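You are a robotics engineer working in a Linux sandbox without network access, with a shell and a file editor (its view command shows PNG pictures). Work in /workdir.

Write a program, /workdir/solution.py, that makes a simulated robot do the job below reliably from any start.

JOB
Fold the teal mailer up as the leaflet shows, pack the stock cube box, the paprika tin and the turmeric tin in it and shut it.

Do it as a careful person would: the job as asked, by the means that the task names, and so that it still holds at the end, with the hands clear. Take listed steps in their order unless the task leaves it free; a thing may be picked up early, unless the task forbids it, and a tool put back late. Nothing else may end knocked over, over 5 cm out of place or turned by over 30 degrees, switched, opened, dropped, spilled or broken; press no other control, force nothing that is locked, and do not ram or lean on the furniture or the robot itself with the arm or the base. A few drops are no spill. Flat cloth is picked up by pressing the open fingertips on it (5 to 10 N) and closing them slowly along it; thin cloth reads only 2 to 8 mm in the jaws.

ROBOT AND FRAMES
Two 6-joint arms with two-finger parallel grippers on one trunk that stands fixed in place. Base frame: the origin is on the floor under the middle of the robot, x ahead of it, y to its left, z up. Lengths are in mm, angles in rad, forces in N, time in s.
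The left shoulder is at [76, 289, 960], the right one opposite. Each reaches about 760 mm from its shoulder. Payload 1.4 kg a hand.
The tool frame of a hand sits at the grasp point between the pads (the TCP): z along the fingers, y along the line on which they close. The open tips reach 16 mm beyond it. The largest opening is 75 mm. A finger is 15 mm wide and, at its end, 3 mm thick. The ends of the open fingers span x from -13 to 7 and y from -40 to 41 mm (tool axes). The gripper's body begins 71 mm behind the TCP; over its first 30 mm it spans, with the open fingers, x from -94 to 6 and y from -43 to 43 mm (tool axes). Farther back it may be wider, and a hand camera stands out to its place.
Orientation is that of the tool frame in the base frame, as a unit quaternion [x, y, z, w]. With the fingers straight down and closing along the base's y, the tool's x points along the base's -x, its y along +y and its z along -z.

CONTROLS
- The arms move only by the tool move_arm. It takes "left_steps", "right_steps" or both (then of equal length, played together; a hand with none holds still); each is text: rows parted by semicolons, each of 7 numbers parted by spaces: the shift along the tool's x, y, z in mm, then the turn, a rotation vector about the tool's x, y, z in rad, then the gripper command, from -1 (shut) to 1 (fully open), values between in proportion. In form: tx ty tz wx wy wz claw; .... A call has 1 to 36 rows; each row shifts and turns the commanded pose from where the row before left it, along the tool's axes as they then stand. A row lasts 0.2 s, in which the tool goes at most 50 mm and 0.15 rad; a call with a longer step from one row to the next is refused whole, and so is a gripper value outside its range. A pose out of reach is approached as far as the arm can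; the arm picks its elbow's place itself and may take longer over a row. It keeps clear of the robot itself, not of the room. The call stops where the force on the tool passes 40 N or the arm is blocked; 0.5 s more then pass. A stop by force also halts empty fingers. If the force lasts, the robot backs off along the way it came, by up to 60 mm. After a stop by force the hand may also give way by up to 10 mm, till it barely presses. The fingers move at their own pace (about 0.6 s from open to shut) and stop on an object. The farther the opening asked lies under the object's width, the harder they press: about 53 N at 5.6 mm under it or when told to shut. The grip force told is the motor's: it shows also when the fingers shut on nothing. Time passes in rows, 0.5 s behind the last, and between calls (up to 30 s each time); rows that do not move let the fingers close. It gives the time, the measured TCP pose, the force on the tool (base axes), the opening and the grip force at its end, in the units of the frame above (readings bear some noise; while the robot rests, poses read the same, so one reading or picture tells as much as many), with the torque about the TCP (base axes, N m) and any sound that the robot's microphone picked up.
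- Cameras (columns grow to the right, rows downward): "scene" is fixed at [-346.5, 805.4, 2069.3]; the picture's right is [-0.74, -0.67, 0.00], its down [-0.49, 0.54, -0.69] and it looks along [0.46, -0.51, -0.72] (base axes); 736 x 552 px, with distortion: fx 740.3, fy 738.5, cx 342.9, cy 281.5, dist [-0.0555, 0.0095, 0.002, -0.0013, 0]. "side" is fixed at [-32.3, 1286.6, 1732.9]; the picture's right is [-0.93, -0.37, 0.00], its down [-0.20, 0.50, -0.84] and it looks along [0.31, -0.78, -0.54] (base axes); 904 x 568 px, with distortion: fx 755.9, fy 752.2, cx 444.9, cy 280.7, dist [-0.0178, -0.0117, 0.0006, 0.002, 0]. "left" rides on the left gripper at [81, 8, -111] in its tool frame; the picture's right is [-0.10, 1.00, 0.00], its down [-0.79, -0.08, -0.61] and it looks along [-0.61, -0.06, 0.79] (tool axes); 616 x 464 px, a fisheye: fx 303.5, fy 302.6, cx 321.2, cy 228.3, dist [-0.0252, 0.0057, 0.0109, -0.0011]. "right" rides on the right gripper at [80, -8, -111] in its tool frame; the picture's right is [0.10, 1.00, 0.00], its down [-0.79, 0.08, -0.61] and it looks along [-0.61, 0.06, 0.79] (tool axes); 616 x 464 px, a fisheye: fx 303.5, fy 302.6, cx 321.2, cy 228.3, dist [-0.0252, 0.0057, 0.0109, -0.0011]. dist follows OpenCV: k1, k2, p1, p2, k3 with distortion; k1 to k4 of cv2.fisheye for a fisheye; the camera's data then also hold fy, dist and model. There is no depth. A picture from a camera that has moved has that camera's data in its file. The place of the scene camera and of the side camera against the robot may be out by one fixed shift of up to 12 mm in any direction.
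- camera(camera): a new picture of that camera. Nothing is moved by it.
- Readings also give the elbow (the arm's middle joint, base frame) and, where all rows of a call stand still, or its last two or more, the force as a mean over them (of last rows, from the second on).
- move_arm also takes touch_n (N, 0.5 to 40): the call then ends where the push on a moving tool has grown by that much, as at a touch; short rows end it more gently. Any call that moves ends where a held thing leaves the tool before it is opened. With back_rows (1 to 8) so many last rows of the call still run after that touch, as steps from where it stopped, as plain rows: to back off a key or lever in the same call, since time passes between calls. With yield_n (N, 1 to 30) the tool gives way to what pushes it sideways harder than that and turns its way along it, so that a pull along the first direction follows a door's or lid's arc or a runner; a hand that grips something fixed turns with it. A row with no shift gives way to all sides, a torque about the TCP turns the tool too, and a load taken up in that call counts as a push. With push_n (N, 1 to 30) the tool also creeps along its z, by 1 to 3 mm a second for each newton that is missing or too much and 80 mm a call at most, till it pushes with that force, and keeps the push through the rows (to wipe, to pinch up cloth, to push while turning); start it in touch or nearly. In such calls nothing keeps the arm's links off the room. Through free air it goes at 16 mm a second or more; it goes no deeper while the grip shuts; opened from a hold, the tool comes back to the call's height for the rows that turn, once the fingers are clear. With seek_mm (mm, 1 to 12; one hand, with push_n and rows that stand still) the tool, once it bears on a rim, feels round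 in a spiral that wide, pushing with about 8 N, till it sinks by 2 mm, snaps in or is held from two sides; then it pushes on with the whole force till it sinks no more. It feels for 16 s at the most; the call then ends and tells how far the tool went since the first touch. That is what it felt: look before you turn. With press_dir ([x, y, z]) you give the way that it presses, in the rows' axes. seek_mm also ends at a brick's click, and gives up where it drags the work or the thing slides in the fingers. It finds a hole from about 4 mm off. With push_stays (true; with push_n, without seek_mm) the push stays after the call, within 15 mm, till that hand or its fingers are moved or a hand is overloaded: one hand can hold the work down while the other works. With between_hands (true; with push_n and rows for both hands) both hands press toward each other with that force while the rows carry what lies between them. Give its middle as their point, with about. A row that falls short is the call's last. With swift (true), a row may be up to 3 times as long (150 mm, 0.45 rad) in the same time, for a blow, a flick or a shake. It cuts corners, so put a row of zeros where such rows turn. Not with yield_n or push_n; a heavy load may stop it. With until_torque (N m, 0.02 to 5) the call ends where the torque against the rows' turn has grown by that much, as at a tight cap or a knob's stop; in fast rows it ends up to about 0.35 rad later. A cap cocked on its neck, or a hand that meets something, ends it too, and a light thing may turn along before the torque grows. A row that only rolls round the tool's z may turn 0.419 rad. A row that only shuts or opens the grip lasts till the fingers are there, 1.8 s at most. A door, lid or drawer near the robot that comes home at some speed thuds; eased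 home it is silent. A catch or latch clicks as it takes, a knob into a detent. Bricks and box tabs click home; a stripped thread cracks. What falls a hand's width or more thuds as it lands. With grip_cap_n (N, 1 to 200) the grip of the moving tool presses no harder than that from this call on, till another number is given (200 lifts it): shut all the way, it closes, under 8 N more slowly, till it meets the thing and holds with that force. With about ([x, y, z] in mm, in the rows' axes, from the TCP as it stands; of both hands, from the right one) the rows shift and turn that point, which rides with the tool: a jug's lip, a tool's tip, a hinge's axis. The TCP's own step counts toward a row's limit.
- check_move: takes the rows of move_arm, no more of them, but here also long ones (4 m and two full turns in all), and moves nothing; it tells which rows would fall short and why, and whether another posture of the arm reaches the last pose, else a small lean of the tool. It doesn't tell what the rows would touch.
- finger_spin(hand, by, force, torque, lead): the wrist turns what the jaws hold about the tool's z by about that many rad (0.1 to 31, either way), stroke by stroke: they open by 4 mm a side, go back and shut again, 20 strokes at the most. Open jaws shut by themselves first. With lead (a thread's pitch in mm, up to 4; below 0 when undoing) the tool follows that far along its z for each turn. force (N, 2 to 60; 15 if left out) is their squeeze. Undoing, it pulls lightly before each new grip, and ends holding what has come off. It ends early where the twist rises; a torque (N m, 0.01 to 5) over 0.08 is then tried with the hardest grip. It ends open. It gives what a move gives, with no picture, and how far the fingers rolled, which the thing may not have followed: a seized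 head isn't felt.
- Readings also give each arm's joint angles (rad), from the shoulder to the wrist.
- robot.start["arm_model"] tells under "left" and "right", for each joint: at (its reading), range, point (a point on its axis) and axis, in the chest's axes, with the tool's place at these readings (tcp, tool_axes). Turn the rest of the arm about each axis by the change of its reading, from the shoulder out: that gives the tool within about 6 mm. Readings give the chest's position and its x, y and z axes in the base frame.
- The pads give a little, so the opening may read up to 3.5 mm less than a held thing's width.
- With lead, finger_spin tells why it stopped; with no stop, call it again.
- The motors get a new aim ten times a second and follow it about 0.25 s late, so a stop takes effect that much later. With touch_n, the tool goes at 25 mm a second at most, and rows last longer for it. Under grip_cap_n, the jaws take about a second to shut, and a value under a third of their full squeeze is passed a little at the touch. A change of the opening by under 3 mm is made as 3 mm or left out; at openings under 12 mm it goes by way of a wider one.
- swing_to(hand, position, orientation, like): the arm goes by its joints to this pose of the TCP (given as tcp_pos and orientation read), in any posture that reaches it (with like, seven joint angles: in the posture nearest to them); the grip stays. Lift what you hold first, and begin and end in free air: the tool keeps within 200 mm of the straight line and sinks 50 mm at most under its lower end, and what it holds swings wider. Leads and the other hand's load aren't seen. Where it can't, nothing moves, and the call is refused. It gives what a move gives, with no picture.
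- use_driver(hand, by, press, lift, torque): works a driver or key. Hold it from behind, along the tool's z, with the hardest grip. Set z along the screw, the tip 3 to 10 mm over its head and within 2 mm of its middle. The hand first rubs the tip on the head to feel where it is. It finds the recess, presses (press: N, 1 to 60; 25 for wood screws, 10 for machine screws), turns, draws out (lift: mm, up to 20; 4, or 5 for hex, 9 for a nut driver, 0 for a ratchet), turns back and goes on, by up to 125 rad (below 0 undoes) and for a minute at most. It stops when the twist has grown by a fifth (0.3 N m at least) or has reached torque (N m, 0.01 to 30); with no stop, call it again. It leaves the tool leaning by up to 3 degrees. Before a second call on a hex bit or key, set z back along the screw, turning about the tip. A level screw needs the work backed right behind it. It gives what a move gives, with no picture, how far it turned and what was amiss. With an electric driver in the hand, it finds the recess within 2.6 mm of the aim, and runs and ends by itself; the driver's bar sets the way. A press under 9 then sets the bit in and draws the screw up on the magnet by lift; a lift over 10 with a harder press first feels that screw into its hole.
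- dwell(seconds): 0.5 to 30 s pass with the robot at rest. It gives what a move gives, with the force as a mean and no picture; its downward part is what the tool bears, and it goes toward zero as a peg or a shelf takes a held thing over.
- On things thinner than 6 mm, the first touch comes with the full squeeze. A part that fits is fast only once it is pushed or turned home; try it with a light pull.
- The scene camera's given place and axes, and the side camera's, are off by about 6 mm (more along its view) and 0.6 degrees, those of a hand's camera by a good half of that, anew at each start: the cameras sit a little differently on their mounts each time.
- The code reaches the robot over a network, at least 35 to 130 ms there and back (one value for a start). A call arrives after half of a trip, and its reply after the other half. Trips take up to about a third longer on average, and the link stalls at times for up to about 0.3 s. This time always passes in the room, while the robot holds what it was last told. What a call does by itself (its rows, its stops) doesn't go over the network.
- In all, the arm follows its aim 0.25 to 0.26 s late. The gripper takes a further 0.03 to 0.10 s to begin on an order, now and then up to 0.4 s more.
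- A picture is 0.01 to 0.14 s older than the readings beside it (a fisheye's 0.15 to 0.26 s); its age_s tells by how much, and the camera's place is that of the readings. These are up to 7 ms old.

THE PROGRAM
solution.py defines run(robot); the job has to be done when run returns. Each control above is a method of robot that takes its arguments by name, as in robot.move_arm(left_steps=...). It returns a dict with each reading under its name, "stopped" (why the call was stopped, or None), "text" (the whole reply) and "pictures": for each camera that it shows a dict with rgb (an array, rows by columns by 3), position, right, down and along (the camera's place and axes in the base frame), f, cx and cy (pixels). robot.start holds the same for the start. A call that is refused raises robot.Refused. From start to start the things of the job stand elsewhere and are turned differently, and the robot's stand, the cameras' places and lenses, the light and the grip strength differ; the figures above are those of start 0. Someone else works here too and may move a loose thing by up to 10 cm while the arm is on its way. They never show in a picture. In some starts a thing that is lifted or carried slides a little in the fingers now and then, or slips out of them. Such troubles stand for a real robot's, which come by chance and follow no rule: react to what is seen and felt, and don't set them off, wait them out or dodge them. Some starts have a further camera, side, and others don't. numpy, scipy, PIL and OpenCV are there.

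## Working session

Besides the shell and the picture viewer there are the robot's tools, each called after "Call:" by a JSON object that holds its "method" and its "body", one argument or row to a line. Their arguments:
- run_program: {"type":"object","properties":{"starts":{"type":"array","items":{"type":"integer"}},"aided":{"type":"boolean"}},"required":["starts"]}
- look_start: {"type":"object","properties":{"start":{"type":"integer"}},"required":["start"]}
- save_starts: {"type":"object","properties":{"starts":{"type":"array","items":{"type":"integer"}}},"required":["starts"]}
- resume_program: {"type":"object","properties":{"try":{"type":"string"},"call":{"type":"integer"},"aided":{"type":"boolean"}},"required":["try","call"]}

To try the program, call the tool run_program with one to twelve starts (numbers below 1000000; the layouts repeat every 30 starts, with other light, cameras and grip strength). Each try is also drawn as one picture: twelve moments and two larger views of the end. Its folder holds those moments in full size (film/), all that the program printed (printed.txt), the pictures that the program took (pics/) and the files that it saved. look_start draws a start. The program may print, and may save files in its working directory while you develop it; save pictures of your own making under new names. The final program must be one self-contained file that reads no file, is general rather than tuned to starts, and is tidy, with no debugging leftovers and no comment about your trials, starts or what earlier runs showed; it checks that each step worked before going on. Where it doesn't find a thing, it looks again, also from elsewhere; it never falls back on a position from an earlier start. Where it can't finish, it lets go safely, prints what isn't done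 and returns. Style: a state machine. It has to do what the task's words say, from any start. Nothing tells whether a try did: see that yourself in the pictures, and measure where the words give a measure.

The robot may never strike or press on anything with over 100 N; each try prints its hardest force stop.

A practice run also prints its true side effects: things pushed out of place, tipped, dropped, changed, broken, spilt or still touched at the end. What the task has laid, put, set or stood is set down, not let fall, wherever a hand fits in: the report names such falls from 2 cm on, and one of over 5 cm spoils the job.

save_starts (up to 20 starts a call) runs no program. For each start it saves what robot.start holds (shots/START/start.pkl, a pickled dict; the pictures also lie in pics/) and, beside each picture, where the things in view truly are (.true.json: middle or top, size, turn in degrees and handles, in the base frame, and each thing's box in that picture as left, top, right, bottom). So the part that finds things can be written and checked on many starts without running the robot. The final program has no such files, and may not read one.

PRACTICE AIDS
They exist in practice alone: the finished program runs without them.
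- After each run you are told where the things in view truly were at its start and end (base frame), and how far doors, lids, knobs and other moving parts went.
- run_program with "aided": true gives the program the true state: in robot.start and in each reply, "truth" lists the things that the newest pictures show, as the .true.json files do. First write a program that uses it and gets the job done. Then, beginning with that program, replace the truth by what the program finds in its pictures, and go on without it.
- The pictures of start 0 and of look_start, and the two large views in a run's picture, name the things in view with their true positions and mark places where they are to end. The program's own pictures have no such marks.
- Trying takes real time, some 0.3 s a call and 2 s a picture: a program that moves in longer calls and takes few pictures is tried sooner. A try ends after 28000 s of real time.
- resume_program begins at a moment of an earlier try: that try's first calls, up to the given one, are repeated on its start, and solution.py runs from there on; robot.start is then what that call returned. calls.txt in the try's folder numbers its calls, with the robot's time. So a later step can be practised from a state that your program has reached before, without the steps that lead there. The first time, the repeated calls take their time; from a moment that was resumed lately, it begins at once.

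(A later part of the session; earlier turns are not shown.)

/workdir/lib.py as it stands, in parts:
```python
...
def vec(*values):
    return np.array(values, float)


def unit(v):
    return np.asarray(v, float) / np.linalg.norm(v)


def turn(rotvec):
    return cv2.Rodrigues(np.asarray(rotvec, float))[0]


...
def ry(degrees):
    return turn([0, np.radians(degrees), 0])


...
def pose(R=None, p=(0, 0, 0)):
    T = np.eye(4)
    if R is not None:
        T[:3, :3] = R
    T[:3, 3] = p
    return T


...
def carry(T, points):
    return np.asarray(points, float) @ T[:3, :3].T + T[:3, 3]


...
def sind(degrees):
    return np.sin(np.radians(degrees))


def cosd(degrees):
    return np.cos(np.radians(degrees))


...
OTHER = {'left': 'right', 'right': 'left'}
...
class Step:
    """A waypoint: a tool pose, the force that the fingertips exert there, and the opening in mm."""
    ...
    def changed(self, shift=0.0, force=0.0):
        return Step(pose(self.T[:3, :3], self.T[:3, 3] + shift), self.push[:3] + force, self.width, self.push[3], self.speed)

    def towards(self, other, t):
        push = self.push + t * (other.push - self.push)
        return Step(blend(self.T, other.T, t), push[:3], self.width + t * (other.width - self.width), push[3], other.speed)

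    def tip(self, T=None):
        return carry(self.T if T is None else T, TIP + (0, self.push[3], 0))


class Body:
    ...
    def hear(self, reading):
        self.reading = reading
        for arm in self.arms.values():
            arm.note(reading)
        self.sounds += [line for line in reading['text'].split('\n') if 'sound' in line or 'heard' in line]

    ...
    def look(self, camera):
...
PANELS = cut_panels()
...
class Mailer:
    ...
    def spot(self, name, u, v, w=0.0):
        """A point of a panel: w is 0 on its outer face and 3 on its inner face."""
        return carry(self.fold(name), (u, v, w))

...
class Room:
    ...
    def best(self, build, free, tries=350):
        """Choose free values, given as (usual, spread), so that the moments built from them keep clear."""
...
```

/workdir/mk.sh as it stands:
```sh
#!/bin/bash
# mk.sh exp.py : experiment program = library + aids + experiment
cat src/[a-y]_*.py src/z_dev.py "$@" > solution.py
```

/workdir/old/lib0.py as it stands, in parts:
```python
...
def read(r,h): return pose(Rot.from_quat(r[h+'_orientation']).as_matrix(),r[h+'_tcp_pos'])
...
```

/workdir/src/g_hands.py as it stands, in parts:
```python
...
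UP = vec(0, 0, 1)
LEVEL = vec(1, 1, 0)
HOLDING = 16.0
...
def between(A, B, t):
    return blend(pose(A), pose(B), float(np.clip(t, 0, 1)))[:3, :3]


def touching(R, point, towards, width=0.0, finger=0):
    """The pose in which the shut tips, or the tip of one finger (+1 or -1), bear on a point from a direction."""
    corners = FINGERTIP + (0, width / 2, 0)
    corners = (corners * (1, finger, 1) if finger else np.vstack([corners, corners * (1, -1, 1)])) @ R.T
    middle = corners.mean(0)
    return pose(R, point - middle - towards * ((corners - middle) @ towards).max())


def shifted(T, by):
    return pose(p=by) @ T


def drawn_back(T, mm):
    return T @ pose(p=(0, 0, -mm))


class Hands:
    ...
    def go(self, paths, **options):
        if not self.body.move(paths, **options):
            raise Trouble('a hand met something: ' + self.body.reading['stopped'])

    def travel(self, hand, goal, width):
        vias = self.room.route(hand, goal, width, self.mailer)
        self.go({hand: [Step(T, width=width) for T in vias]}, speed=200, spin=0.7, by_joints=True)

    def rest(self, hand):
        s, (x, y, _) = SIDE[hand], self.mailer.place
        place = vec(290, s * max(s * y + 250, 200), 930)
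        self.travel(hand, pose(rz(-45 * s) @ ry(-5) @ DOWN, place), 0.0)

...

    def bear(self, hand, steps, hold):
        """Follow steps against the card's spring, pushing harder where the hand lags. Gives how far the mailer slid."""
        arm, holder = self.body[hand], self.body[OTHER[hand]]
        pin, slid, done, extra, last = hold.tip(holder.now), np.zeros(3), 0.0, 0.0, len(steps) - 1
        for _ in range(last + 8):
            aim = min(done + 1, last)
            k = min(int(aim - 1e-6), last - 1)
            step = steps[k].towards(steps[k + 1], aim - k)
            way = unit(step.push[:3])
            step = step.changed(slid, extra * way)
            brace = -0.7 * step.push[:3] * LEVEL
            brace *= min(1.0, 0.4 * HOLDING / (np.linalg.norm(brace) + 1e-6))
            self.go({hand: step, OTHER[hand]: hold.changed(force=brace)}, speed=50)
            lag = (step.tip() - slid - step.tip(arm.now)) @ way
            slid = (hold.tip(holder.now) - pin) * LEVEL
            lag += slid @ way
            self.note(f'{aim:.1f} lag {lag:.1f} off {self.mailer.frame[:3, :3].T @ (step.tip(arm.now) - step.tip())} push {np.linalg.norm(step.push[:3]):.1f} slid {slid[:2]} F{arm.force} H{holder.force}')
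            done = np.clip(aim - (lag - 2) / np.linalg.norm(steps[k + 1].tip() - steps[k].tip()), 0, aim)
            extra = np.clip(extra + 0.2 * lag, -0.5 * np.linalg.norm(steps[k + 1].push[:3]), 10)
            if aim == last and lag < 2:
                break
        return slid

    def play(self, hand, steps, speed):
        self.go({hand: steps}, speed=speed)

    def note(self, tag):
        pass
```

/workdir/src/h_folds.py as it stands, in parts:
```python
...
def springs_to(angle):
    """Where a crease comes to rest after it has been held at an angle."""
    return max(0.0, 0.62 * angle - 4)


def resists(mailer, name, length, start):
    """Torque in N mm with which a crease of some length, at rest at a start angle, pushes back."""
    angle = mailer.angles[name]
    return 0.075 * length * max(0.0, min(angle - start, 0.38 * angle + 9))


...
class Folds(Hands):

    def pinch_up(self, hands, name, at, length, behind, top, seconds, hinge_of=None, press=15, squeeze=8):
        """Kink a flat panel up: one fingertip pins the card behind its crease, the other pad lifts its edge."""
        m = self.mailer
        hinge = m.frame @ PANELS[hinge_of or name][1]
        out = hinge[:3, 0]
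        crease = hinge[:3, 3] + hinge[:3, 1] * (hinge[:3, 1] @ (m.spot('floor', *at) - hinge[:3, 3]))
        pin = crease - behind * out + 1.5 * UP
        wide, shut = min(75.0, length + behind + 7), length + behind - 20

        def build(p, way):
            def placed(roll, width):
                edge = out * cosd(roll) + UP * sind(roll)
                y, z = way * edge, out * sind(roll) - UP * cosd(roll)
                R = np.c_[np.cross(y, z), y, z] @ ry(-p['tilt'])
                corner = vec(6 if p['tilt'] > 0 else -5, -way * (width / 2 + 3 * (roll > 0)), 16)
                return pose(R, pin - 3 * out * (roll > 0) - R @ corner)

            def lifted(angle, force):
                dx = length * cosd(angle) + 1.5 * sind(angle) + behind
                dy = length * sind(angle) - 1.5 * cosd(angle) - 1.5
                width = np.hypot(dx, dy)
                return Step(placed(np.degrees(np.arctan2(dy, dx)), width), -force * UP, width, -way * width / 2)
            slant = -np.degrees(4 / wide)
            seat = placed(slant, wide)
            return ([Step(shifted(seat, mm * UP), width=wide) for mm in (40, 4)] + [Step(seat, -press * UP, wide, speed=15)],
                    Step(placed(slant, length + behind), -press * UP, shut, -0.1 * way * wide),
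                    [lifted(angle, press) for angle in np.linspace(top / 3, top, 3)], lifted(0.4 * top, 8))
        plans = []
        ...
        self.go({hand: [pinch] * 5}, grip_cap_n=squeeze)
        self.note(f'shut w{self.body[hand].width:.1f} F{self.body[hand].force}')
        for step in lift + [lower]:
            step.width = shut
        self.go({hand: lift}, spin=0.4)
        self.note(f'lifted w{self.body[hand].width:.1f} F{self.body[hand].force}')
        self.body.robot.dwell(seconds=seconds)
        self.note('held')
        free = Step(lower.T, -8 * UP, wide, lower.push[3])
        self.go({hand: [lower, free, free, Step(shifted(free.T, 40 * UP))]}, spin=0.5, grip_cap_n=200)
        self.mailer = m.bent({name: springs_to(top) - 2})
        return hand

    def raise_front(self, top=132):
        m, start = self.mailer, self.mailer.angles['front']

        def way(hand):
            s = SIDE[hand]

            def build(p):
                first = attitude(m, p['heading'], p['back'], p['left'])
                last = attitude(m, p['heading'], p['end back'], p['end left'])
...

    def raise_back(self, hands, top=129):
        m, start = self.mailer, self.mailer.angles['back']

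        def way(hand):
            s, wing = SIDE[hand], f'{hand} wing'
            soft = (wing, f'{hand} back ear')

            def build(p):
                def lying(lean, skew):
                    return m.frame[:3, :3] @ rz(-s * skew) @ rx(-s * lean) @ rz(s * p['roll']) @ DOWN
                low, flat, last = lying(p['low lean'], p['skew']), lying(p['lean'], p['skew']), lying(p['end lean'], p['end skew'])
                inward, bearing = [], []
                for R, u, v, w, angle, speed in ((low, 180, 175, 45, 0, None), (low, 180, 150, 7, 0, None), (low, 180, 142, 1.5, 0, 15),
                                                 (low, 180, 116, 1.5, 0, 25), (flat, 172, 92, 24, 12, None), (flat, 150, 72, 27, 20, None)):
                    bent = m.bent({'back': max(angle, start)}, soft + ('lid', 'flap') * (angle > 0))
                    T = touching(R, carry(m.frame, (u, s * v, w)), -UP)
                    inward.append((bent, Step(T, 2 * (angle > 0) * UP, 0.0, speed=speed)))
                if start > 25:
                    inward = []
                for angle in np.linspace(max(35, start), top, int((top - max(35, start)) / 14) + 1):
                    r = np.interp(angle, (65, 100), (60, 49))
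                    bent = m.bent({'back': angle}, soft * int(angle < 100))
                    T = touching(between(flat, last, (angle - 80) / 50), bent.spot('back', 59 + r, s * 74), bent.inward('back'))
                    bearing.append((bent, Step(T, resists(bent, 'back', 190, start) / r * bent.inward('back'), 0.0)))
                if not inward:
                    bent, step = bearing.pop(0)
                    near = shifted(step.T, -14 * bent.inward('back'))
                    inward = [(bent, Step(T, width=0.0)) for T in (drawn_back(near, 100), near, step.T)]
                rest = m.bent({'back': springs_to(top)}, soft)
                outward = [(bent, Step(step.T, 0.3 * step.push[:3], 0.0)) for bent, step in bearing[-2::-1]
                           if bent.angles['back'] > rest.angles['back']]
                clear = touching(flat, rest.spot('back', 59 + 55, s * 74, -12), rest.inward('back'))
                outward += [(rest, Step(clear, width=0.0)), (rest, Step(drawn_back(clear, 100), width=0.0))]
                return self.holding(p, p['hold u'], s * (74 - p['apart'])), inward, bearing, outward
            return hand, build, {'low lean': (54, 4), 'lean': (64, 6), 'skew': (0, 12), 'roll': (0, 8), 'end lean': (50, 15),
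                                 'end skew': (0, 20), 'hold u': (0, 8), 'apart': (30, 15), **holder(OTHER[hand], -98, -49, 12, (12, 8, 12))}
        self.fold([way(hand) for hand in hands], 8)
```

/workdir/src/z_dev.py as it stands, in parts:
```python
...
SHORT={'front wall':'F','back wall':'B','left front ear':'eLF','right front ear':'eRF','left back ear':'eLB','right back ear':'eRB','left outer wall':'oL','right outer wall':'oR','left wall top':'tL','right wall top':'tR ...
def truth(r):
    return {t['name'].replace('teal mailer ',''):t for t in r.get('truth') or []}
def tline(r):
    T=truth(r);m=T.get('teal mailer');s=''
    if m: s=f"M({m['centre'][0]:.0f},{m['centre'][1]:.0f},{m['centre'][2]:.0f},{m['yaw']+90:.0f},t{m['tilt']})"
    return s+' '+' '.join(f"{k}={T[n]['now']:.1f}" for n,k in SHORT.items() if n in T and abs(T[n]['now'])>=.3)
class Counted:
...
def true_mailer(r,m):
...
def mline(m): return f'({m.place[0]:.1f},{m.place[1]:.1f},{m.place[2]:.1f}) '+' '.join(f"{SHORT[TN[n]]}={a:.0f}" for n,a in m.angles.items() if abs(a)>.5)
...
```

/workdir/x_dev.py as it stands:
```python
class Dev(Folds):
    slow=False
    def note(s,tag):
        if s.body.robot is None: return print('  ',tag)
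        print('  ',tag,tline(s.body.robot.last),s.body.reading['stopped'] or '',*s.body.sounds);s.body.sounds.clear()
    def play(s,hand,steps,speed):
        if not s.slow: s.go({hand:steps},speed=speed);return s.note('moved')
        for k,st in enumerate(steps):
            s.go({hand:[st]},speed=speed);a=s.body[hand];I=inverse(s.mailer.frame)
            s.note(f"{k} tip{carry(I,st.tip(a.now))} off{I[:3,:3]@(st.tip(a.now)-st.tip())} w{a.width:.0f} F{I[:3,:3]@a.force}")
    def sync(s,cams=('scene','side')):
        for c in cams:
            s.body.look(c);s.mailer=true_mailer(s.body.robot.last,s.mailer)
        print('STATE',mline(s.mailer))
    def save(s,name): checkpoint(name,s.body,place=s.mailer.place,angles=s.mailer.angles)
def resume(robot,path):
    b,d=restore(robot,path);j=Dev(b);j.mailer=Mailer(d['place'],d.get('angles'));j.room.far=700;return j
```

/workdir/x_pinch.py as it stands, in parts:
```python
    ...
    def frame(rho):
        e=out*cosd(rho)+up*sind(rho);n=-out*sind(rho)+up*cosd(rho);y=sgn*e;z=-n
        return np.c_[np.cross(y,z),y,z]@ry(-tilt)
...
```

```bash
cd /workdir; python - <<'E'
p='src/h_folds.py';s=open(p).read()
s=s.replace("press=15, squeeze=8","press=17, squeeze=9")
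s=s.replace("""        free = Step(lower.T, -8 * UP, wide, lower.push[3])
        self.go({hand: [lower, free, free, Step(shifted(free.T, 40 * UP))]}, spin=0.5, grip_cap_n=200)
""","""        self.go({hand: lower}, spin=0.5)
        loose = Step(lower.T, lower.push[:3], min(75.0, self.body[hand].width + 3), lower.push[3])
        self.go({hand: [loose, Step(shifted(lower.T, 6 * UP), speed=100), Step(shifted(lower.T, 40 * UP), width=75.0)]},
                grip_cap_n=200)
""").replace("lifted(0.4 * top, 8))","lifted(0.45 * top, 12))").replace("springs_to(top) - 2}","0.55 * top - 6}")
s=s.replace("""    angle = mailer.angles[name]
    return 0.075 * length * max(0.0, min(angle - start, 0.38 * angle + 9))""","""    return length * np.clip(0.06 * (mailer.angles[name] - start), 0.0, 1.6)""")
s=s.replace("return max(0.0, 0.62 * angle - 4)","return max(0.0, 0.62 * angle - 6)")
s=s.replace("""                for R, u, v, w, angle, speed in ((low, 180, 175, 45, 0, None), (low, 180, 150, 7, 0, None), (low, 180, 142, 1.5, 0, 15),
                                                 (low, 180, 116, 1.5, 0, 25), (flat, 172, 92, 24, 12, None), (flat, 150, 72, 27, 20, None)):
                    bent = m.bent({'back': max(angle, start)}, soft + ('lid', 'flap') * (angle > 0))
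                    T = touching(R, carry(m.frame, (u, s * v, w)), -UP)
                    inward.append((bent, Step(T, 2 * (angle > 0) * UP, 0.0, speed=speed)))
                if start > 25:
                    inward = []
""","""                for v, w, press, speed in ((175, 45, 0, None), (152, 9, 0, None), (144, 0, 1, 15), (128, 0, 1, 20)):
                    T = touching(low, carry(m.frame, (180, s * v, w)), -UP)
                    inward.append((m.bent({}, soft), Step(T, -press * UP, 0.0, speed=speed)))
                for t, u, v, w, angle, push in ((0, 180, 112, 3, 0, (0, -2, 0)), (0.8, 172, 92, 22, 10, (0, -3, 2)),
                                                (1, 150, 74, 28, 18, (-2, -2, 3))):
                    T = touching(between(low, flat, t), carry(m.frame, (u, s * v, w)), -UP)
                    bearing.append((m.bent({'back': angle}, soft + ('lid', 'flap')), Step(T, m.way(*vec(*push) * (1, s, 1)), 0.0)))
                if start > 25:
                    inward, bearing = [], []
""").replace("def raise_back(self, hands, top=129)","def raise_back(self, hands, top=132)").replace("'hold u': (0, 8), 'apart': (30, 15)","'hold u': (4, 6), 'apart': (30, 15)")
open(p,'w').write(s)
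p='src/g_hands.py';s=open(p).read()
a=s.index("    def bear(");b=s.index("    def play(")
s=s[:a]+'''    def bear(self, hand, steps, hold):
        """Follow steps against the card's spring, pushing harder where the hand lags. Gives how far the mailer slid."""
        arm, holder, last = self.body[hand], self.body[OTHER[hand]], len(steps) - 1
        pin, slid, extra, done, way = hold.tip(holder.now), np.zeros(3), np.zeros(3), 0.0, None
        for _ in range(last + 6):
            aim = min(done + 1, last)
            k = min(int(aim - 1e-6), last - 1)
            stride = steps[k + 1].tip() - steps[k].tip()
            extra, way = extra if way is None else turn(np.cross(way, unit(stride))) @ extra, unit(stride)
            step = steps[k].towards(steps[k + 1], aim - k).changed(slid, extra)
            self.go({hand: step, OTHER[hand]: hold.changed(force=capped(-0.7 * step.push[:3] * LEVEL, 0.4 * HOLDING))}, speed=50)
            moved = (hold.tip(holder.now) - pin) * LEVEL
            lag, slid = step.tip() - step.tip(arm.now) + moved - slid, moved
            self.note(f'{aim:.1f} lag {lag @ way:.1f} {self.mailer.frame[:3, :3].T @ lag} push {self.mailer.frame[:3, :3].T @ step.push[:3]} slid {slid[:2]} F{arm.force}')
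            done = aim - np.clip((lag @ way - 4) / np.linalg.norm(stride), 0, 0.8)
            extra = capped(0.85 * extra + 0.16 * lag, 7.0)
            if aim == last and lag @ way < 3:
                break
        return slid

'''+s[b:]
s=s.replace('''def shifted(T, by):''','''def capped(v, size):
    return v * min(1.0, size / (np.linalg.norm(v) + 1e-9))


def shifted(T, by):''')
open(p,'w').write(s)
E
cat > e.py <<'E'
def run(robot):
    j=resume(robot,'030_start11/ck_wing.pkl');j.sync(['side'])
    j.raise_back(['left']);j.rest('left');j.rest('right');j.sync();j.save('back')
    h=j.pinch_up(['left'],'front',(-59,35),58,10,23,5);j.rest(h);j.sync();j.save('set')
    j.raise_front();j.rest('left');j.rest('right');j.sync();j.save('front')
E
./mk.sh x_dev.py e.py
```

```text
(no output)
```

Call:
{"method": "resume_program", "body": {
  "try": "030_start11",
  "call": 51,
  "aided": true
}}

```text
start 11: the program ran to its end; ended at 190 s after 54 calls; force stops 0; side effects: none; picture: runs/034_start11/film.png
truly, at the start (base frame, mm): teal mailer middle [364.0, 84.0, 741.0], turned -96.0 degrees; stock cube box middle [683.0, -249.0, 762.0], turned -71.0 degrees; teal mailer inside top [368.0, 84.0, 743.0], turned -96.0 degrees; paprika tin middle [603.0, -277.0, 762.0], turned -71.0 degrees; turmeric tin middle [523.0, -305.0, 762.0], turned -71.0 degrees; teal mailer front wall middle [277.0, 93.0, 741.0], turned to 0.0 degrees (shut 90.0, open 0.0); teal mailer right front ear middle [265.0, -27.0, 741.0], turned to -0.0 degrees (shut 90.0, open 0.0); teal mailer right outer wall middle [351.0, -43.0, 741.0], turned to -0.0 degrees (shut 90.0, open 0.0); teal mailer right wall top middle [347.0, -75.0, 741.0], turned to 0.0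 degrees (shut 90.0, open 0.0); teal mailer right inner wall middle [344.0, -107.0, 741.0], turned to 0.0 degrees (shut 90.0, open 0.0); teal mailer left front ear middle [290.0, 214.0, 741.0], turned to -0.0 degrees (shut 90.0, open 0.0); teal mailer back wall middle [452.0, 75.0, 741.0], turned to -0.0 degrees (shut 90.0, open 0.0); teal mailer right back ear middle [437.0, -45.0, 741.0], turned to 0.0 degrees (shut 90.0, open 0.0); teal mailer left outer wall middle [377.0, 211.0, 741.0], turned to -0.0 degrees (shut 90.0, open 0.0); teal mailer left wall top middle [381.0, 243.0, 741.0], turned to 0.0 degrees (shut 90.0, open 0.0); teal mailer left back ear middle [463.0, 195.0, 741.0], turned to 0.0 degrees (shut 90.0, open 0.0)
truly, at the end (base frame, mm): teal mailer middle [371.0, 93.0, 742.0], turned -102.0 degrees; stock cube box middle [683.0, -249.0, 762.0], turned -71.0 degrees; teal mailer inside top [375.0, 92.0, 743.0], turned -102.0 degrees; paprika tin middle [603.0, -277.0, 762.0], turned -71.0 degrees; turmeric tin middle [523.0, -305.0, 762.0], turned -71.0 degrees; teal mailer left front ear middle [312.0, 230.0, 744.0], turned to 0.1 degrees (shut 90.0, open 0.0); teal mailer right inner wall middle [330.0, -94.0, 742.0], turned to -0.0 degrees (shut 90.0, open 0.0); teal mailer left inner wall middle [411.0, 280.0, 742.0], turned to -0.0 degrees (shut 90.0, open 0.0); teal mailer left wall top middle [405.0, 249.0, 742.0], turned to -0.0 degrees (shut 90.0, open 0.0); teal mailer right wall top middle [337.0, -63.0, 742.0], turned to -0.1 degrees (shut 90.0, open 0.0); teal mailer left outer wall middle [398.0, 218.0, 742.0], turned to 0.3 degrees (shut 90.0, open 0.0); teal mailer right outer wall middle [344.0, -32.0, 742.0], turned to 0.2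 degrees (shut 90.0, open 0.0); teal mailer right front ear middle [261.0, -7.0, 744.0], turned to 0.4 degrees (shut 90.0, open 0.0); teal mailer right back ear middle [430.0, -43.0, 747.0], turned to 0.0 degrees (shut 90.0, open 0.0); teal mailer front wall middle [285.0, 111.0, 744.0], turned to 5.3 degrees (shut 90.0, open 0.0); teal mailer left back ear middle [481.0, 193.0, 747.0], turned to 0.2 degrees (shut 90.0, open 0.0)
truly, parts that move: teal mailer front wall turns from 90 (shut) to 0 (open) degrees: 0 at the start, 0 to 5.4 on the way, 5.3 at the end; teal mailer right front ear turns from 90 (shut) to 0 (open) degrees: -0 at the start, -0 to 0.5 on the way, 0.4 at the end; teal mailer right outer wall turns from 90 (shut) to 0 (open) degrees: -0 at the start, -0 to 0.7 on the way, 0.2 at the end; teal mailer right wall top turns from 90 (shut) to 0 (open) degrees: 0 at the start, -0.1 to 0 on the way, -0.1 at the end; teal mailer right inner wall turns from 90 (shut) to 0 (open) degrees: 0 at the start, 0 to 0 on the way, -0 at the end; teal mailer left front ear turns from 90 (shut) to 0 (open) degrees: -0 at the start, -0 to 0.1 on the way, 0.1 at the end; teal mailer back wall turns from 90 (shut) to 0 (open) degrees: -0 at the start, -0.1 to 30.4 on the way, 11 at the end; teal mailer right back ear turns from 90 (shut) to 0 (open) degrees: 0 at the start, 0 to 0 on the way, 0 at the end
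741,-12,t0) F=0.4 B=9.4 eLB=0.3 oR=0.7 lid=-1.3 wL=23.6 
STATE (374.3,91.5,-12.2) B=76 oR=1 wL=18
CHECKPOINT back call 74
   pinch front left -1 0 7.0 M(375,91,741,-12,t0) F=0.4 eRF=0.5 eLB=0.3 oR=0.7 
   shut w68.0 F[-3.5 -1.  17.5] M(374,91,741,-12,t0) F=0.4 B=10.1 eRF=0.4 eLB=0.3 oL=0.4 oR=0.5 
   lifted w49.8 F[ 3.5 -0.9 13.3] M(371,92,741,-12,t0) F=3.2 B=10.4 eRF=0.4 eLB=0.3 oL=0.3 oR=0.3 
   held M(370,92,741,-12,t0) F=3.3 B=10.4 eRF=0.4 eLB=0.3 oL=0.3 oR=0.3 
STATE (370.0,92.5,-12.2) F=3 B=76 wL=18
CHECKPOINT set call 84
   plan left 6.0 heading=-87 back=-29 left=2 end back=-40 end left=16 v=44 hold u=14 apart=33 hold heading=83 hold back=1 hold left=-38 M(370,92,741,-12,t0) F=3.3 eRF=0.4 eLB=0.3 oL=0.3 
   moved M(370,92,741,-12,t0) F=3.3 B=10.5 eRF=0.4 eLB=0.3 oL=0.3 lid=-1.3 
   1.0 lag -11.5 [-13.9   7.8 -10.1] push [ 4.6 -0.   2.3] slid [0.7 0.9] F[-0.1 -0.3 -1.1] M(371,92,741,-12,t0) F=5.4 B=10.6 eRF=0.4 eLB=0.3 oL=0.3 lid=-1.3 
   2.0 lag -16.7 [-17.6   1.  -11.3] push [3.2 1.2 3.3] slid [1.  0.8] F[-1.  -0.7 -3.7] M(371,92,741,-12,t0) F=5.4 B=10.6 eRF=0.4 eLB=0.3 oL=0.3 lid=-1.3 
   3.0 lag -3.6 [-2.4 -3.9 -2.7] push [-0.6  1.2  2.5] slid [0.  0.1] F[-0.7 -2.2 -0.2] M(371,92,741,-12,t0) F=5.4 B=10.6 eRF=0.4 eLB=0.3 oL=0.3 lid=-1.3 
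   4.0 lag -3.2 [-1.8  0.1 -2.8] push [-1.   0.4  2.5] slid [-0.2 -0.1] F[-0.9 -0.5 -2.2] M(371,92,741,-12,t0) F=5.4 B=10.6 eRF=0.4 eLB=0.3 oL=0.3 lid=-1.3 
   5.0 lag -15.8 [-16.6   3.3 -13.2] push [1.5 0.4 4.9] slid [-0.2  0.4] F[ 0.7 -2.4 -0.9] M(371,92,741,-12,t0) F=5.4 B=10.6 eRF=0.4 eLB=0.3 oL=0.3 lid=-1.3 
   6.0 lag 3.3 [ 3.  -6.2  1.5] push [ 0.5  0.8 -1.3] slid [0.5 0.2] F[ 1.6 -3.9 -1.7] M(371,93,741,-12,t0) F=5.4 B=10.6 eRF=0.4 eLB=0.3 oL=0.3 lid=-1.3 
   7.0 lag -1.5 [-1.6  1.3  0.7] push [ 1.6 -0.3 -1.1] slid [-0.1  0.8] F[-0.5 -0.7  2.2] M(371,93,741,-12,t0) F=5.4 B=10.6 eRF=0.4 eLB=0.3 oL=0.3 lid=-1.3 
   8.0 lag 0.0 [ 0.2 -0.7  2. ] push [ 1.8 -0.  -1.3] slid [-0.2  0.7] F[ 1.  -1.3  2.1] M(371,93,741,-12,t0) F=5.4 B=10.6 eRF=0.4 eLB=0.3 oL=0.3 lid=-1.3 
   9.0 lag -2.0 [-1.7 -0.1  1.2] push [ 2.2 -0.1 -1.6] slid [-0.3  0.9] F[-2.6  1.2  2.4] M(371,93,741,-12,t0) F=5.4 B=10.6 eRF=0.4 eLB=0.3 oL=0.3 lid=-1.3 
   10.0 lag -0.7 [0.1 0.  1.4] push [ 2.  -0.1 -2.1] slid [0.5 0.4] F[-2.1  0.2  3.2] M(371,93,741,-12,t0) F=5.4 B=10.6 eRF=0.4 eLB=0.3 oL=0.3 lid=-1.3 
   held M(371,93,741,-12,t0) F=5.4 B=10.6 eRF=0.4 eLB=0.3 oL=0.3 lid=-1.3 
STATE (370.7,93.2,-12.1) F=5 B=76 wL=18
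CHECKPOINT front call 105
```

```bash
cd /workdir; head -22 runs/034_start11/printed.txt | cut -c1-190
```

```text
STATE (374.4,96.1,-7.2) wL=18
   plan left 1.0 low lean=56 lean=60 skew=-20 roll=-1 end lean=46 end skew=-9 hold u=11 apart=45 hold heading=100 hold back=-50 hold left=-12 M(375,96,742,-7,t0)  
   moved M(375,96,741,-7,t0) wL=10.8 flap=0.3 
   1.0 lag 3.7 [-0.1 -3.1  3.2] push [-0. -2.  0.] slid [-0.1  0. ] F[ 8.   5.4 -2.5] M(375,96,741,-8,t0) eLB=0.3 wL=25.8 flap=0.3 
   2.0 lag 2.4 [-3.6 -3.2 -1.3] push [-0.1 -3.2  2.7] slid [ 0.9 -0.1] F[11.   6.1 -5.6] M(376,95,741,-9,t0) B=6.7 eLB=0.3 lid=3.0 wL=47.7 flap=0.3 
   3.0 lag 12.5 [-9.2 -9.5 -2. ] push [-2.9 -2.4  2.9] slid [ 1.7 -1.5] F[ 0.1  2.9 -1.4] M(376,94,741,-11,t0) F=0.4 B=13.5 eLB=0.3 oR=0.6 lid=6.8 wL=49.3 flap=0.3 
   3.7 lag 12.2 [-12.2 -13.4   1.3] push [-5.4 -0.8  2.8] slid [ 2.3 -1.2] F[ 9.8  3.8 -5.7] M(376,93,741,-11,t0) F=0.4 B=16.2 eLB=0.3 oR=0.6 lid=6.7 wL=46.3 flap=0.3 
   4.5 lag 4.9 [-16.4 -13.3  -6.1] push [-6.9 -2.3  6.3] slid [ 3.4 -2.1] F[ 8.7  4.2 -3.3] M(375,93,741,-11,t0) F=0.4 B=30.4 eLB=0.3 oR=0.6 lid=5.2 wL=47.8 flap=0.3 
   5.4 lag -6.7 [12.   4.4  5.5] push [-9.9 -4.1  2.1] slid [ 8.6 -3. ] F[ 3.3  2.7 -2.1] M(374,91,741,-12,t0) F=0.4 B=14.7 eLB=0.3 oR=0.7 wL=24.0 
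   6.4 lag -24.7 [25.2 16.8  7.2] push [-7.8 -2.8  0.3] slid [ 8.3 -3.4] F[ 1.5 -1.3 -1.8] M(374,91,741,-12,t0) F=0.4 B=9.4 eLB=0.3 oR=0.7 lid=-1.3 wL=23.6 
   7.4 lag -13.0 [12.6 10.5  3.1] push [-4.2  0.3  0.7] slid [ 8.  -2.5] F[ 4.2 -0.8 -3.3] M(374,91,741,-12,t0) F=0.4 B=9.4 eLB=0.3 oR=0.7 lid=-1.3 wL=23.6 
   8.4 lag -8.8 [ 7.5 -1.1  8.5] push [-2.4  2.  -0.9] slid [ 7.6 -2. ] F[-0.3 -0.1 -2.4] M(374,91,741,-12,t0) F=0.4 B=9.4 eLB=0.3 oR=0.7 lid=-1.3 wL=23.6 
   9.4 lag -7.0 [ 5.9 -1.1  4. ] push [-1.8  1.5 -0.2] slid [ 8.2 -1.4] F[ 2.9  0.  -2.7] M(374,91,741,-12,t0) F=0.4 B=9.4 eLB=0.3 oR=0.7 lid=-1.3 wL=23.6 
   10.0 lag -6.5 [ 4.6 -3.1  5.5] push [-0.8  1.1 -0.8] slid [ 8.2 -2. ] F[-2.7  0.2 -0.7] M(374,91,741,-12,t0) F=0.4 B=9.4 eLB=0.3 oR=0.7 lid=-1.3 wL=23.6 
   held M(374,91,741,-12,t0) F=0.4 B=9.4 eLB=0.3 oR=0.7 lid=-1.3 wL=23.6 
STATE (374.3,91.5,-12.2) B=76 oR=1 wL=18
CHECKPOINT back call 74
   pinch front left -1 0 7.0 M(375,91,741,-12,t0) F=0.4 eRF=0.5 eLB=0.3 oR=0.7 
   shut w68.0 F[-3.5 -1.  17.5] M(374,91,741,-12,t0) F=0.4 B=10.1 eRF=0.4 eLB=0.3 oL=0.4 oR=0.5 
   lifted w49.8 F[ 3.5 -0.9 13.3] M(371,92,741,-12,t0) F=3.2 B=10.4 eRF=0.4 eLB=0.3 oL=0.3 oR=0.3 
   held M(370,92,741,-12,t0) F=3.3 B=10.4 eRF=0.4 eLB=0.3 oL=0.3 oR=0.3 
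STATE (370.0,92.5,-12.2) F=3 B=76 wL=18
```

```bash
cd /workdir; python - <<'E'
p='src/h_folds.py';s=open(p).read()
a=s.index("    def pinch_up(");b=s.index("    def raise_front(")
s=s[:a]+'''    def pinch_up(self, hands, name, at, length, top, seconds, hinge_of=None, press=17, squeeze=13):
        """Kink a flat panel up: one fingertip pins the card behind its crease, the other pad lifts its edge."""
        m = self.mailer
        hinge = m.frame @ PANELS[hinge_of or name][1]
        out = hinge[:3, 0]
        crease = hinge[:3, 3] + hinge[:3, 1] * (hinge[:3, 1] @ (m.spot('floor', *at) - hinge[:3, 3])) + 1.5 * UP
        wide = min(75.0, length + 19)

        def build(p, way):
            def placed(behind, angle, gap=0.0):
                dx = length * cosd(angle) + 1.5 * sind(angle) + behind + gap
                dy = length * sind(angle) - 1.5 * cosd(angle) - 1.5 - (angle == 0)
                width, lifted = np.hypot(dx, dy), angle > 0
                y, z = way * (out * dx + UP * dy) / width, (out * dy - UP * dx) / width
                R = np.c_[np.cross(y, z), y, z] @ ry(-p['tilt'])
                corner = vec(6 if p['tilt'] > 0 else -5, -way * (width / 2 + 3 * lifted), 16)
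                return Step(pose(R, crease - (behind + 3 * lifted) * out - R @ corner), -press * UP, width - 3 * (gap == 0),
                            -way * width * (0.5 if lifted else 0.05))
            seat = placed(wide - length - 5.5, 0, 5.5)
            seat.speed, room = 15, wide - length - 10
            lift = [placed(room * (1 - t), top * t) for t in (0.25, 0.5, 0.75, 1)]
            lift[-1].width = length - 10
            lower = placed(1, 0.45 * top).changed(force=5 * UP)
            lower.width = length - 10
            return [Step(shifted(seat.T, mm * UP), width=wide) for mm in (40, 4)] + [seat], placed(room, 0), lift, lower
        plans = []
        for hand in hands:
            for way in (-1, 1):
                def moments(p):
                    down, _, lift, _ = build(p, way)
                    return [(m, {hand: down[0]}), (m, {hand: down[2]}), (m.bent({name: top}), {hand: lift[-1].towards(lift[-2], 0.01)})]
                p, margin = self.room.best(lambda p: [(bent.bent({}, (name,)), steps) for bent, steps in moments(p)], {'tilt': (0, 20)}, 40)
                plans.append((min(margin, 7) - abs(p['tilt']) / 20 - 0.01 * len(plans), hand, way, p))
        margin, hand, way, p = max(plans)
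        self.note(f'pinch {name} {hand} {way} {p["tilt"]:.0f} {margin:.1f}')
        if self.body.robot is None:
            return
        down, pinch, lift, lower = build(p, way)
        self.travel(hand, down[0].T, wide)
        self.go({hand: down[1:]}, speed=60)
        self.go({hand: [pinch] * 4}, grip_cap_n=squeeze)
        self.note(f'shut w{self.body[hand].width:.1f} F{self.body[hand].force}')
        self.go({hand: lift}, spin=0.6, speed=150)
        self.note(f'lifted w{self.body[hand].width:.1f} F{self.body[hand].force}')
        if self.body[hand].width > length - 8:
            self.body.hear(self.body.robot.dwell(seconds=seconds))
        self.note(f'held w{self.body[hand].width:.1f}')
        self.go({hand: lower}, spin=0.5)
        loose = Step(lower.T, lower.push[:3], min(75.0, self.body[hand].width + 3), lower.push[3])
        self.go({hand: [loose, loose, Step(shifted(lower.T, 6 * UP), speed=100), Step(shifted(lower.T, 40 * UP), width=75.0)]},
                grip_cap_n=200)
        self.mailer = m.bent({name: 0.55 * top - 6})
        return hand

'''+s[b:]
a=s.index("                inward, bearing = [], []\n                for v, w");b=s.index("                rest = m.bent({'back': springs_to(top)}, soft)")
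s=s[:a]+'''                inward, bearing = [], []
                for v, w, press, speed in ((175, 45, 0, None), (152, 9, 0, None), (144, 0, 1, 15), (124, 0, 1, 20)):
                    T = touching(low, carry(m.frame, (182, s * v, w)), -UP)
                    inward.append((m.bent({}, soft), Step(T, -press * UP, 0.0, speed=speed)))
                T = touching(low, carry(m.frame, (182, s * 112, 3)), -UP)
                bearing.append((m.bent({}, soft), Step(T, m.way(0, -2 * s, 0), 0.0)))
                for angle, r, v in ((6, 122, 116), (18, 122, 111), (31, 120, 104), (44, 114, 94), (57, 104, 82), (71, 92, 70),
                                    (86, 78, 66), (102, 66, 66), (117, 57, 66), (top, 52, 66)):
                    bent = m.bent({'back': angle, wing: np.interp(angle, (20, 60), (38, 25)), 'lid': 0.1 * max(0, r - 58)}, soft)
                    name = wing if v > 88 else 'lid' if r > 58 else 'back'
                    R = between(low, flat, angle / 20) if angle < 80 else between(flat, last, (angle - 80) / 50)
                    T = touching(R, bent.spot(name, 59 + r, s * v), bent.inward(name))
                    push = resists(bent, 'back', 190, -6) / r * bent.inward('back') + m.way(0, -2 * s * (angle < 75), 0)
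                    bearing.append((bent, Step(T, push, 0.0)))
                if start > 40:
                    bearing = [(bent, step) for bent, step in bearing if bent.angles['back'] > max(start - 8, 50)]
                    near = shifted(bearing[0][1].T, -20 * bearing[0][0].inward('back'))
                    inward = [(m, Step(T, width=0.0)) for T in (drawn_back(near, 100), near)]
'''+s[b:]
s=s.replace("rest.spot('back', 59 + 55, s * 74, -12)","rest.spot('back', 59 + 80, s * 70, -14)").replace("s * (74 - p['apart'])","s * (66 - p['apart'])")
open(p,'w').write(s)
p='src/g_hands.py';s=open(p).read()
s=s.replace("""            step = steps[k].towards(steps[k + 1], aim - k).changed(slid, extra)
            self.go({hand: step, OTHER[hand]: hold.changed(force=capped(-0.7 * step.push[:3] * LEVEL, 0.4 * HOLDING))}, speed=50)
""","""            step = steps[k].towards(steps[k + 1], aim - k).changed(slid, extra)
            self.go({hand: step, OTHER[hand]: hold.changed(force=capped(-0.5 * step.push[:3] * LEVEL, 0.25 * HOLDING))}, speed=60)
""").replace("capped(0.85 * extra + 0.16 * lag, 7.0)","capped(0.85 * extra + 0.13 * lag, 7.0)")
open(p,'w').write(s)
E
cat > e.py <<'E'
def run(robot):
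    j=resume(robot,'018_start11/ck_drag.pkl');j.rest('left');j.rest('right');j.sync(['side'])
    h=j.pinch_up(['left'],'left wing',(187,87),49,44,4);j.rest(h);j.note('set');j.sync(['side']);j.save('wing')
    j.raise_back(['left']);j.rest('left');j.rest('right');j.sync();j.save('back')
    h=j.pinch_up(['left'],'front',(-59,35),58,23,5);j.rest(h);j.sync();j.save('set')
    j.raise_front();j.rest('left');j.rest('right');j.sync();j.save('front')
E
cat >> x_dev.py <<'E'
def _sync(s,cams=('scene','side')):
    for c in cams:
        s.body.look(c);s.mailer=true_mailer(s.body.robot.last,s.mailer)
    print('STATE',mline(s.mailer))
E
sed -i "s/def tline(r):/LAST={}\ndef tline(r):/" src/z_dev.py; python - <<'E'
p='/workdir/src/z_dev.py';s=open(p).read()
s=s.replace("abs(T[n]['now'])>=.3","abs(T[n]['now'])>=1.5")
s=s.replace("""def truth(r):
    return {""","""def truth(r):
    return {""")
open(p,'w').write(s)
p='/workdir/x_dev.py';s=open(p).read();s=s[:s.index('def _sync')];open(p,'w').write(s)
p='/workdir/src/g_hands.py';s=open(p).read()
s=s.replace("""f'{aim:.1f} lag {lag @ way:.1f} {self.mailer.frame[:3, :3].T @ lag} push {self.mailer.frame[:3, :3].T @ step.push[:3]} slid {slid[:2]} F{arm.force}'""","""f'{aim:.1f} lag {lag @ way:.0f} {np.round(self.mailer.frame[:3, :3].T @ lag)} push {self.mailer.frame[:3, :3].T @ step.push[:3]} slid {np.round(slid[:2])}'""")
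open(p,'w').write(s)
E
./mk.sh x_dev.py e.py
```

```text
(no output)
```

Call:
{"method": "resume_program", "body": {
  "try": "018_start11",
  "call": 40,
  "aided": true
}}

```text
start 11: the program ran to its end; ended at 192 s after 68 calls; force stops 0; side effects: none; picture: runs/035_start11/film.png
truly, at the start (base frame, mm): teal mailer middle [364.0, 84.0, 741.0], turned -96.0 degrees; stock cube box middle [683.0, -249.0, 762.0], turned -71.0 degrees; teal mailer inside top [368.0, 84.0, 743.0], turned -96.0 degrees; paprika tin middle [603.0, -277.0, 762.0], turned -71.0 degrees; turmeric tin middle [523.0, -305.0, 762.0], turned -71.0 degrees; teal mailer front wall middle [277.0, 93.0, 741.0], turned to 0.0 degrees (shut 90.0, open 0.0); teal mailer right front ear middle [265.0, -27.0, 741.0], turned to -0.0 degrees (shut 90.0, open 0.0); teal mailer right outer wall middle [351.0, -43.0, 741.0], turned to -0.0 degrees (shut 90.0, open 0.0); teal mailer right wall top middle [347.0, -75.0, 741.0], turned to 0.0 degrees (shut 90.0, open 0.0); teal mailer right inner wall middle [344.0, -107.0, 741.0], turned to 0.0 degrees (shut 90.0, open 0.0); teal mailer left front ear middle [290.0, 214.0, 741.0], turned to -0.0 degrees (shut 90.0, open 0.0); teal mailer back wall middle [452.0, 75.0, 741.0], turned to -0.0 degrees (shut 90.0, open 0.0); teal mailer right back ear middle [437.0, -45.0, 741.0], turned to 0.0 degrees (shut 90.0, open 0.0); teal mailer left outer wall middle [377.0, 211.0, 741.0], turned to -0.0 degrees (shut 90.0, open 0.0); teal mailer left wall top middle [381.0, 243.0, 741.0], turned to 0.0 degrees (shut 90.0, open 0.0); teal mailer left back ear middle [463.0, 195.0, 741.0], turned to 0.0 degrees (shut 90.0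, open 0.0)
truly, at the end (base frame, mm): teal mailer middle [379.0, 102.0, 745.0], turned -99.0 degrees; stock cube box middle [683.0, -249.0, 762.0], turned -71.0 degrees; teal mailer inside top [383.0, 101.0, 747.0], turned -99.0 degrees; paprika tin middle [603.0, -277.0, 762.0], turned -71.0 degrees; turmeric tin middle [523.0, -305.0, 762.0], turned -71.0 degrees; teal mailer left front ear middle [337.0, 231.0, 777.0], turned to -1.0 degrees (shut 90.0, open 0.0); teal mailer right inner wall middle [349.0, -87.0, 746.0], turned to -0.0 degrees (shut 90.0, open 0.0); teal mailer left inner wall middle [410.0, 291.0, 745.0], turned to 0.0 degrees (shut 90.0, open 0.0); teal mailer left wall top middle [405.0, 260.0, 745.0], turned to 0.0 degrees (shut 90.0, open 0.0); teal mailer right wall top middle [354.0, -56.0, 746.0], turned to -0.0 degrees (shut 90.0, open 0.0); teal mailer left outer wall middle [400.0, 228.0, 745.0], turned to 0.0 degrees (shut 90.0, open 0.0); teal mailer right front ear middle [298.0, -8.0, 777.0], turned to -1.0 degrees (shut 90.0, open 0.0); teal mailer right outer wall middle [359.0, -24.0, 746.0], turned to 0.2 degrees (shut 90.0, open 0.0); teal mailer front wall middle [318.0, 112.0, 778.0], turned to 79.4 degrees (shut 90.0, open 0.0); teal mailer right back ear middle [445.0, -31.0, 742.0], turned to 0.0 degrees (shut 90.0, open 0.0); teal mailer left back ear middle [484.0, 207.0, 742.0], turned to 0.3 degrees (shut 90.0, open 0.0)
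truly, parts that move: teal mailer front wall turns from 90 (shut) to 0 (open) degrees: 0 at the start, 0 to 134.7 on the way, 79.4 at the end; teal mailer right front ear turns from 90 (shut) to 0 (open) degrees: -0 at the start, -1 to 0.1 on the way, -1 at the end; teal mailer right outer wall turns from 90 (shut) to 0 (open) degrees: -0 at the start, -0 to 0.5 on the way, 0.2 at the end; teal mailer right wall top turns from 90 (shut) to 0 (open) degrees: 0 at the start, 0 to 0 on the way, -0 at the end; teal mailer right inner wall turns from 90 (shut) to 0 (open) degrees: 0 at the start, 0 to 0 on the way, -0 at the end; teal mailer left front ear turns from 90 (shut) to 0 (open) degrees: -0 at the start, -1 to -0 on the way, -1 at the end; teal mailer back wall turns from 90 (shut) to 0 (open) degrees: -0 at the start, -0.1 to 21.2 on the way, 4.3 at the end; teal mailer right back ear turns from 90 (shut) to 0 (open) degrees: 0 at the start, 0 to 0 on the way, 0 at the end
5 [ 5. -0.  2.] push [-2.1  2.2  1. ] slid [0. 1.] M(376,96,741,-7,t0) B=2.7 lid=-1.6 wL=35.8 
   9.0 lag -6 [ 6. -1.  2.] push [-2.4  1.4  0.5] slid [1. 1.] M(376,96,741,-7,t0) B=2.7 lid=-1.6 wL=35.8 
   10.0 lag -8 [ 6. -2.  6.] push [-2.6  1.1 -0.4] slid [-0.  1.] M(377,96,741,-7,t0) B=2.7 lid=-1.6 wL=35.8 
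   11.0 lag -9 [ 7. -3.  6.] push [-1.9  0.7 -1.3] slid [-0.  1.] M(377,96,741,-7,t0) B=2.7 wL=35.8 
   held M(377,96,741,-7,t0) B=2.7 wL=35.8 
STATE (376.5,96.1,-7.1) B=76 wL=18
CHECKPOINT back call 74
   pinch front left -1 0 7.0 M(377,96,742,-7,t0)  
   shut w64.5 F[-1.  -1.7 15.5] M(374,96,741,-7,t0) B=3.0 
   lifted w49.4 F[ 2.3 -0.9 12.2] M(373,96,741,-7,t0) F=5.2 B=3.1 
   held w49.4 M(373,96,741,-7,t0) F=5.2 B=3.1 
STATE (372.3,96.8,-6.8) F=5 B=76 wL=18
CHECKPOINT set call 83
   plan left 3.5 heading=-89 back=-28 left=0 end back=-38 end left=19 v=43 hold u=16 apart=39 hold heading=83 hold back=-0 hold left=-38 M(373,97,742,-7,t0) F=5.2 
   moved M(373,97,741,-7,t0) F=5.2 B=3.6 
   1.0 lag -1 [ 5. -3. -2.] push [ 4.7 -0.   2.3] slid [1. 1.] M(373,97,741,-7,t0) F=16.9 B=3.7 
   2.0 lag -2 [ 4. -4. -3.] push [ 6.3 -0.3  3.8] slid [3. 3.] M(375,99,741,-8,t0) F=31.6 B=4.1 
   3.0 lag 1 [ 5. -4. -2.] push [ 5.6 -0.8  2.8] slid [3. 3.] M(376,99,741,-8,t0) F=42.6 B=4.1 
   4.0 lag 16 [16. -5.  3.] push [ 4.8 -1.2  1.3] slid [4. 4.] M(377,100,741,-9,t0) F=42.8 B=4.3 
   4.2 lag 8 [11. -6. -2.] push [ 7.3 -1.6  2.5] slid [5. 5.] M(378,101,741,-9,t0) F=51.8 B=4.3 
   4.8 lag -6 [-2. -6. -7.] push [ 9.2 -2.2  1.8] slid [5. 5.] M(378,101,741,-9,t0) F=74.2 B=4.3 
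   5.8 lag -4 [-2. -4. -6.] push [ 8.7 -2.6 -0.8] slid [5. 5.] M(378,101,741,-9,t0) F=85.2 B=4.3 
   6.8 lag -2 [-2.  1. -4.] push [ 7.5 -2.8 -3. ] slid [5. 5.] M(378,101,741,-9,t0) F=96.6 B=4.3 
   7.8 lag 2 [2. 2. 1.] push [ 6.3 -2.2 -4.6] slid [4. 5.] M(378,101,741,-9,t0) F=105.2 B=4.3 
   8.8 lag 10 [14. -1. 10.] push [ 5.5 -1.7 -5.4] slid [5. 5.] M(378,101,741,-9,t0) F=104.9 B=4.3 
   9.2 lag 6 [13. -1. 10.] push [ 6.8 -1.6 -4.6] slid [4. 5.] M(378,101,741,-9,t0) F=114.4 B=4.3 
   10.0 lag 7 [14. -1. 10.] push [ 7.7 -1.5 -3.9] slid [5. 5.] M(378,101,741,-9,t0) F=129.0 B=4.3 
   10.0 lag 5 [12. -1.  9.] push [ 9.  -1.4 -2.7] slid [5. 5.] M(378,101,741,-9,t0) F=131.7 B=4.3 
   10.0 lag 2 [ 6. -1.  6.] push [ 9.9 -1.4 -1.7] slid [5. 5.] M(379,101,741,-9,t0) F=134.5 B=4.3 
   held M(379,101,741,-9,t0) F=134.7 B=4.3 
STATE (378.9,102.2,-9.2) F=79 B=76 eLF=-1 eRF=-1 wL=18
CHECKPOINT front call 108
```

```bash
cd /workdir; head -24 runs/035_start11/printed.txt | cut -c1-150
```

```text
STATE (375.7,95.6,-6.6) 
   pinch left wing left 1 20 6.0 M(376,95,742,-7,t0)  
   shut w55.6 F[ 0.8 -0.7 20. ] M(376,97,742,-6,t0)  
   lifted w44.3 F[ 4.8 -1.6 14.2] M(376,96,742,-7,t0) wL=45.8 
   held w44.1 M(376,96,742,-7,t0) wL=45.7 
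   set M(376,96,742,-7,t0)  
STATE (375.5,96.3,-6.7) wL=18
CHECKPOINT wing call 52
   plan left -5.0 low lean=56 lean=56 skew=-21 roll=-0 end lean=59 end skew=13 hold u=5 apart=36 hold heading=96 hold back=-48 hold left=-12 M(376,96,
   moved M(376,96,741,-7,t0) wL=17.8 
   1.0 lag 3 [ 0. -3.  1.] push [-0. -2.  0.] slid [-1. -0.] M(376,96,741,-7,t0) wL=28.8 
   2.0 lag 4 [3. 3. 4.] push [-0.1 -2.2  1.5] slid [-0. -0.] M(376,96,741,-7,t0) B=7.2 lid=2.8 wL=39.8 
   3.0 lag 1 [2. 4. 3.] push [-0.5 -1.9  3.1] slid [-1.  0.] M(376,96,741,-7,t0) B=14.2 lid=6.0 wL=47.2 
   4.0 lag 0 [-0. -1. -1.] push [-1.3 -1.5  3.4] slid [ 1. -0.] M(376,96,741,-7,t0) B=21.2 lid=7.1 wL=60.2 
   5.0 lag -10 [ 1. 14. -7.] push [-2.2 -1.9  2.9] slid [-0. -0.] M(376,96,741,-7,t0) B=2.7 lid=-1.6 wL=35.8 
   6.0 lag -11 [ 7.  8. -5.] push [-2.9 -0.2  1.9] slid [ 1. -0.] M(376,96,741,-7,t0) B=2.7 lid=-1.6 wL=35.8 
   7.0 lag -5 [ 4.  4. -0.] push [-2.2  0.4  1. ] slid [0. 1.] M(376,96,741,-7,t0) B=2.7 lid=-1.6 wL=35.8 
   8.0 lag -5 [ 5. -0.  2.] push [-2.1  2.2  1. ] slid [0. 1.] M(376,96,741,-7,t0) B=2.7 lid=-1.6 wL=35.8 
   9.0 lag -6 [ 6. -1.  2.] push [-2.4  1.4  0.5] slid [1. 1.] M(376,96,741,-7,t0) B=2.7 lid=-1.6 wL=35.8 
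   10.0 lag -8 [ 6. -2.  6.] push [-2.6  1.1 -0.4] slid [-0.  1.] M(377,96,741,-7,t0) B=2.7 lid=-1.6 wL=35.8 
   11.0 lag -9 [ 7. -3.  6.] push [-1.9  0.7 -1.3] slid [-0.  1.] M(377,96,741,-7,t0) B=2.7 wL=35.8 
   held M(377,96,741,-7,t0) B=2.7 wL=35.8 
STATE (376.5,96.1,-7.1) B=76 wL=18
CHECKPOINT back call 74
```

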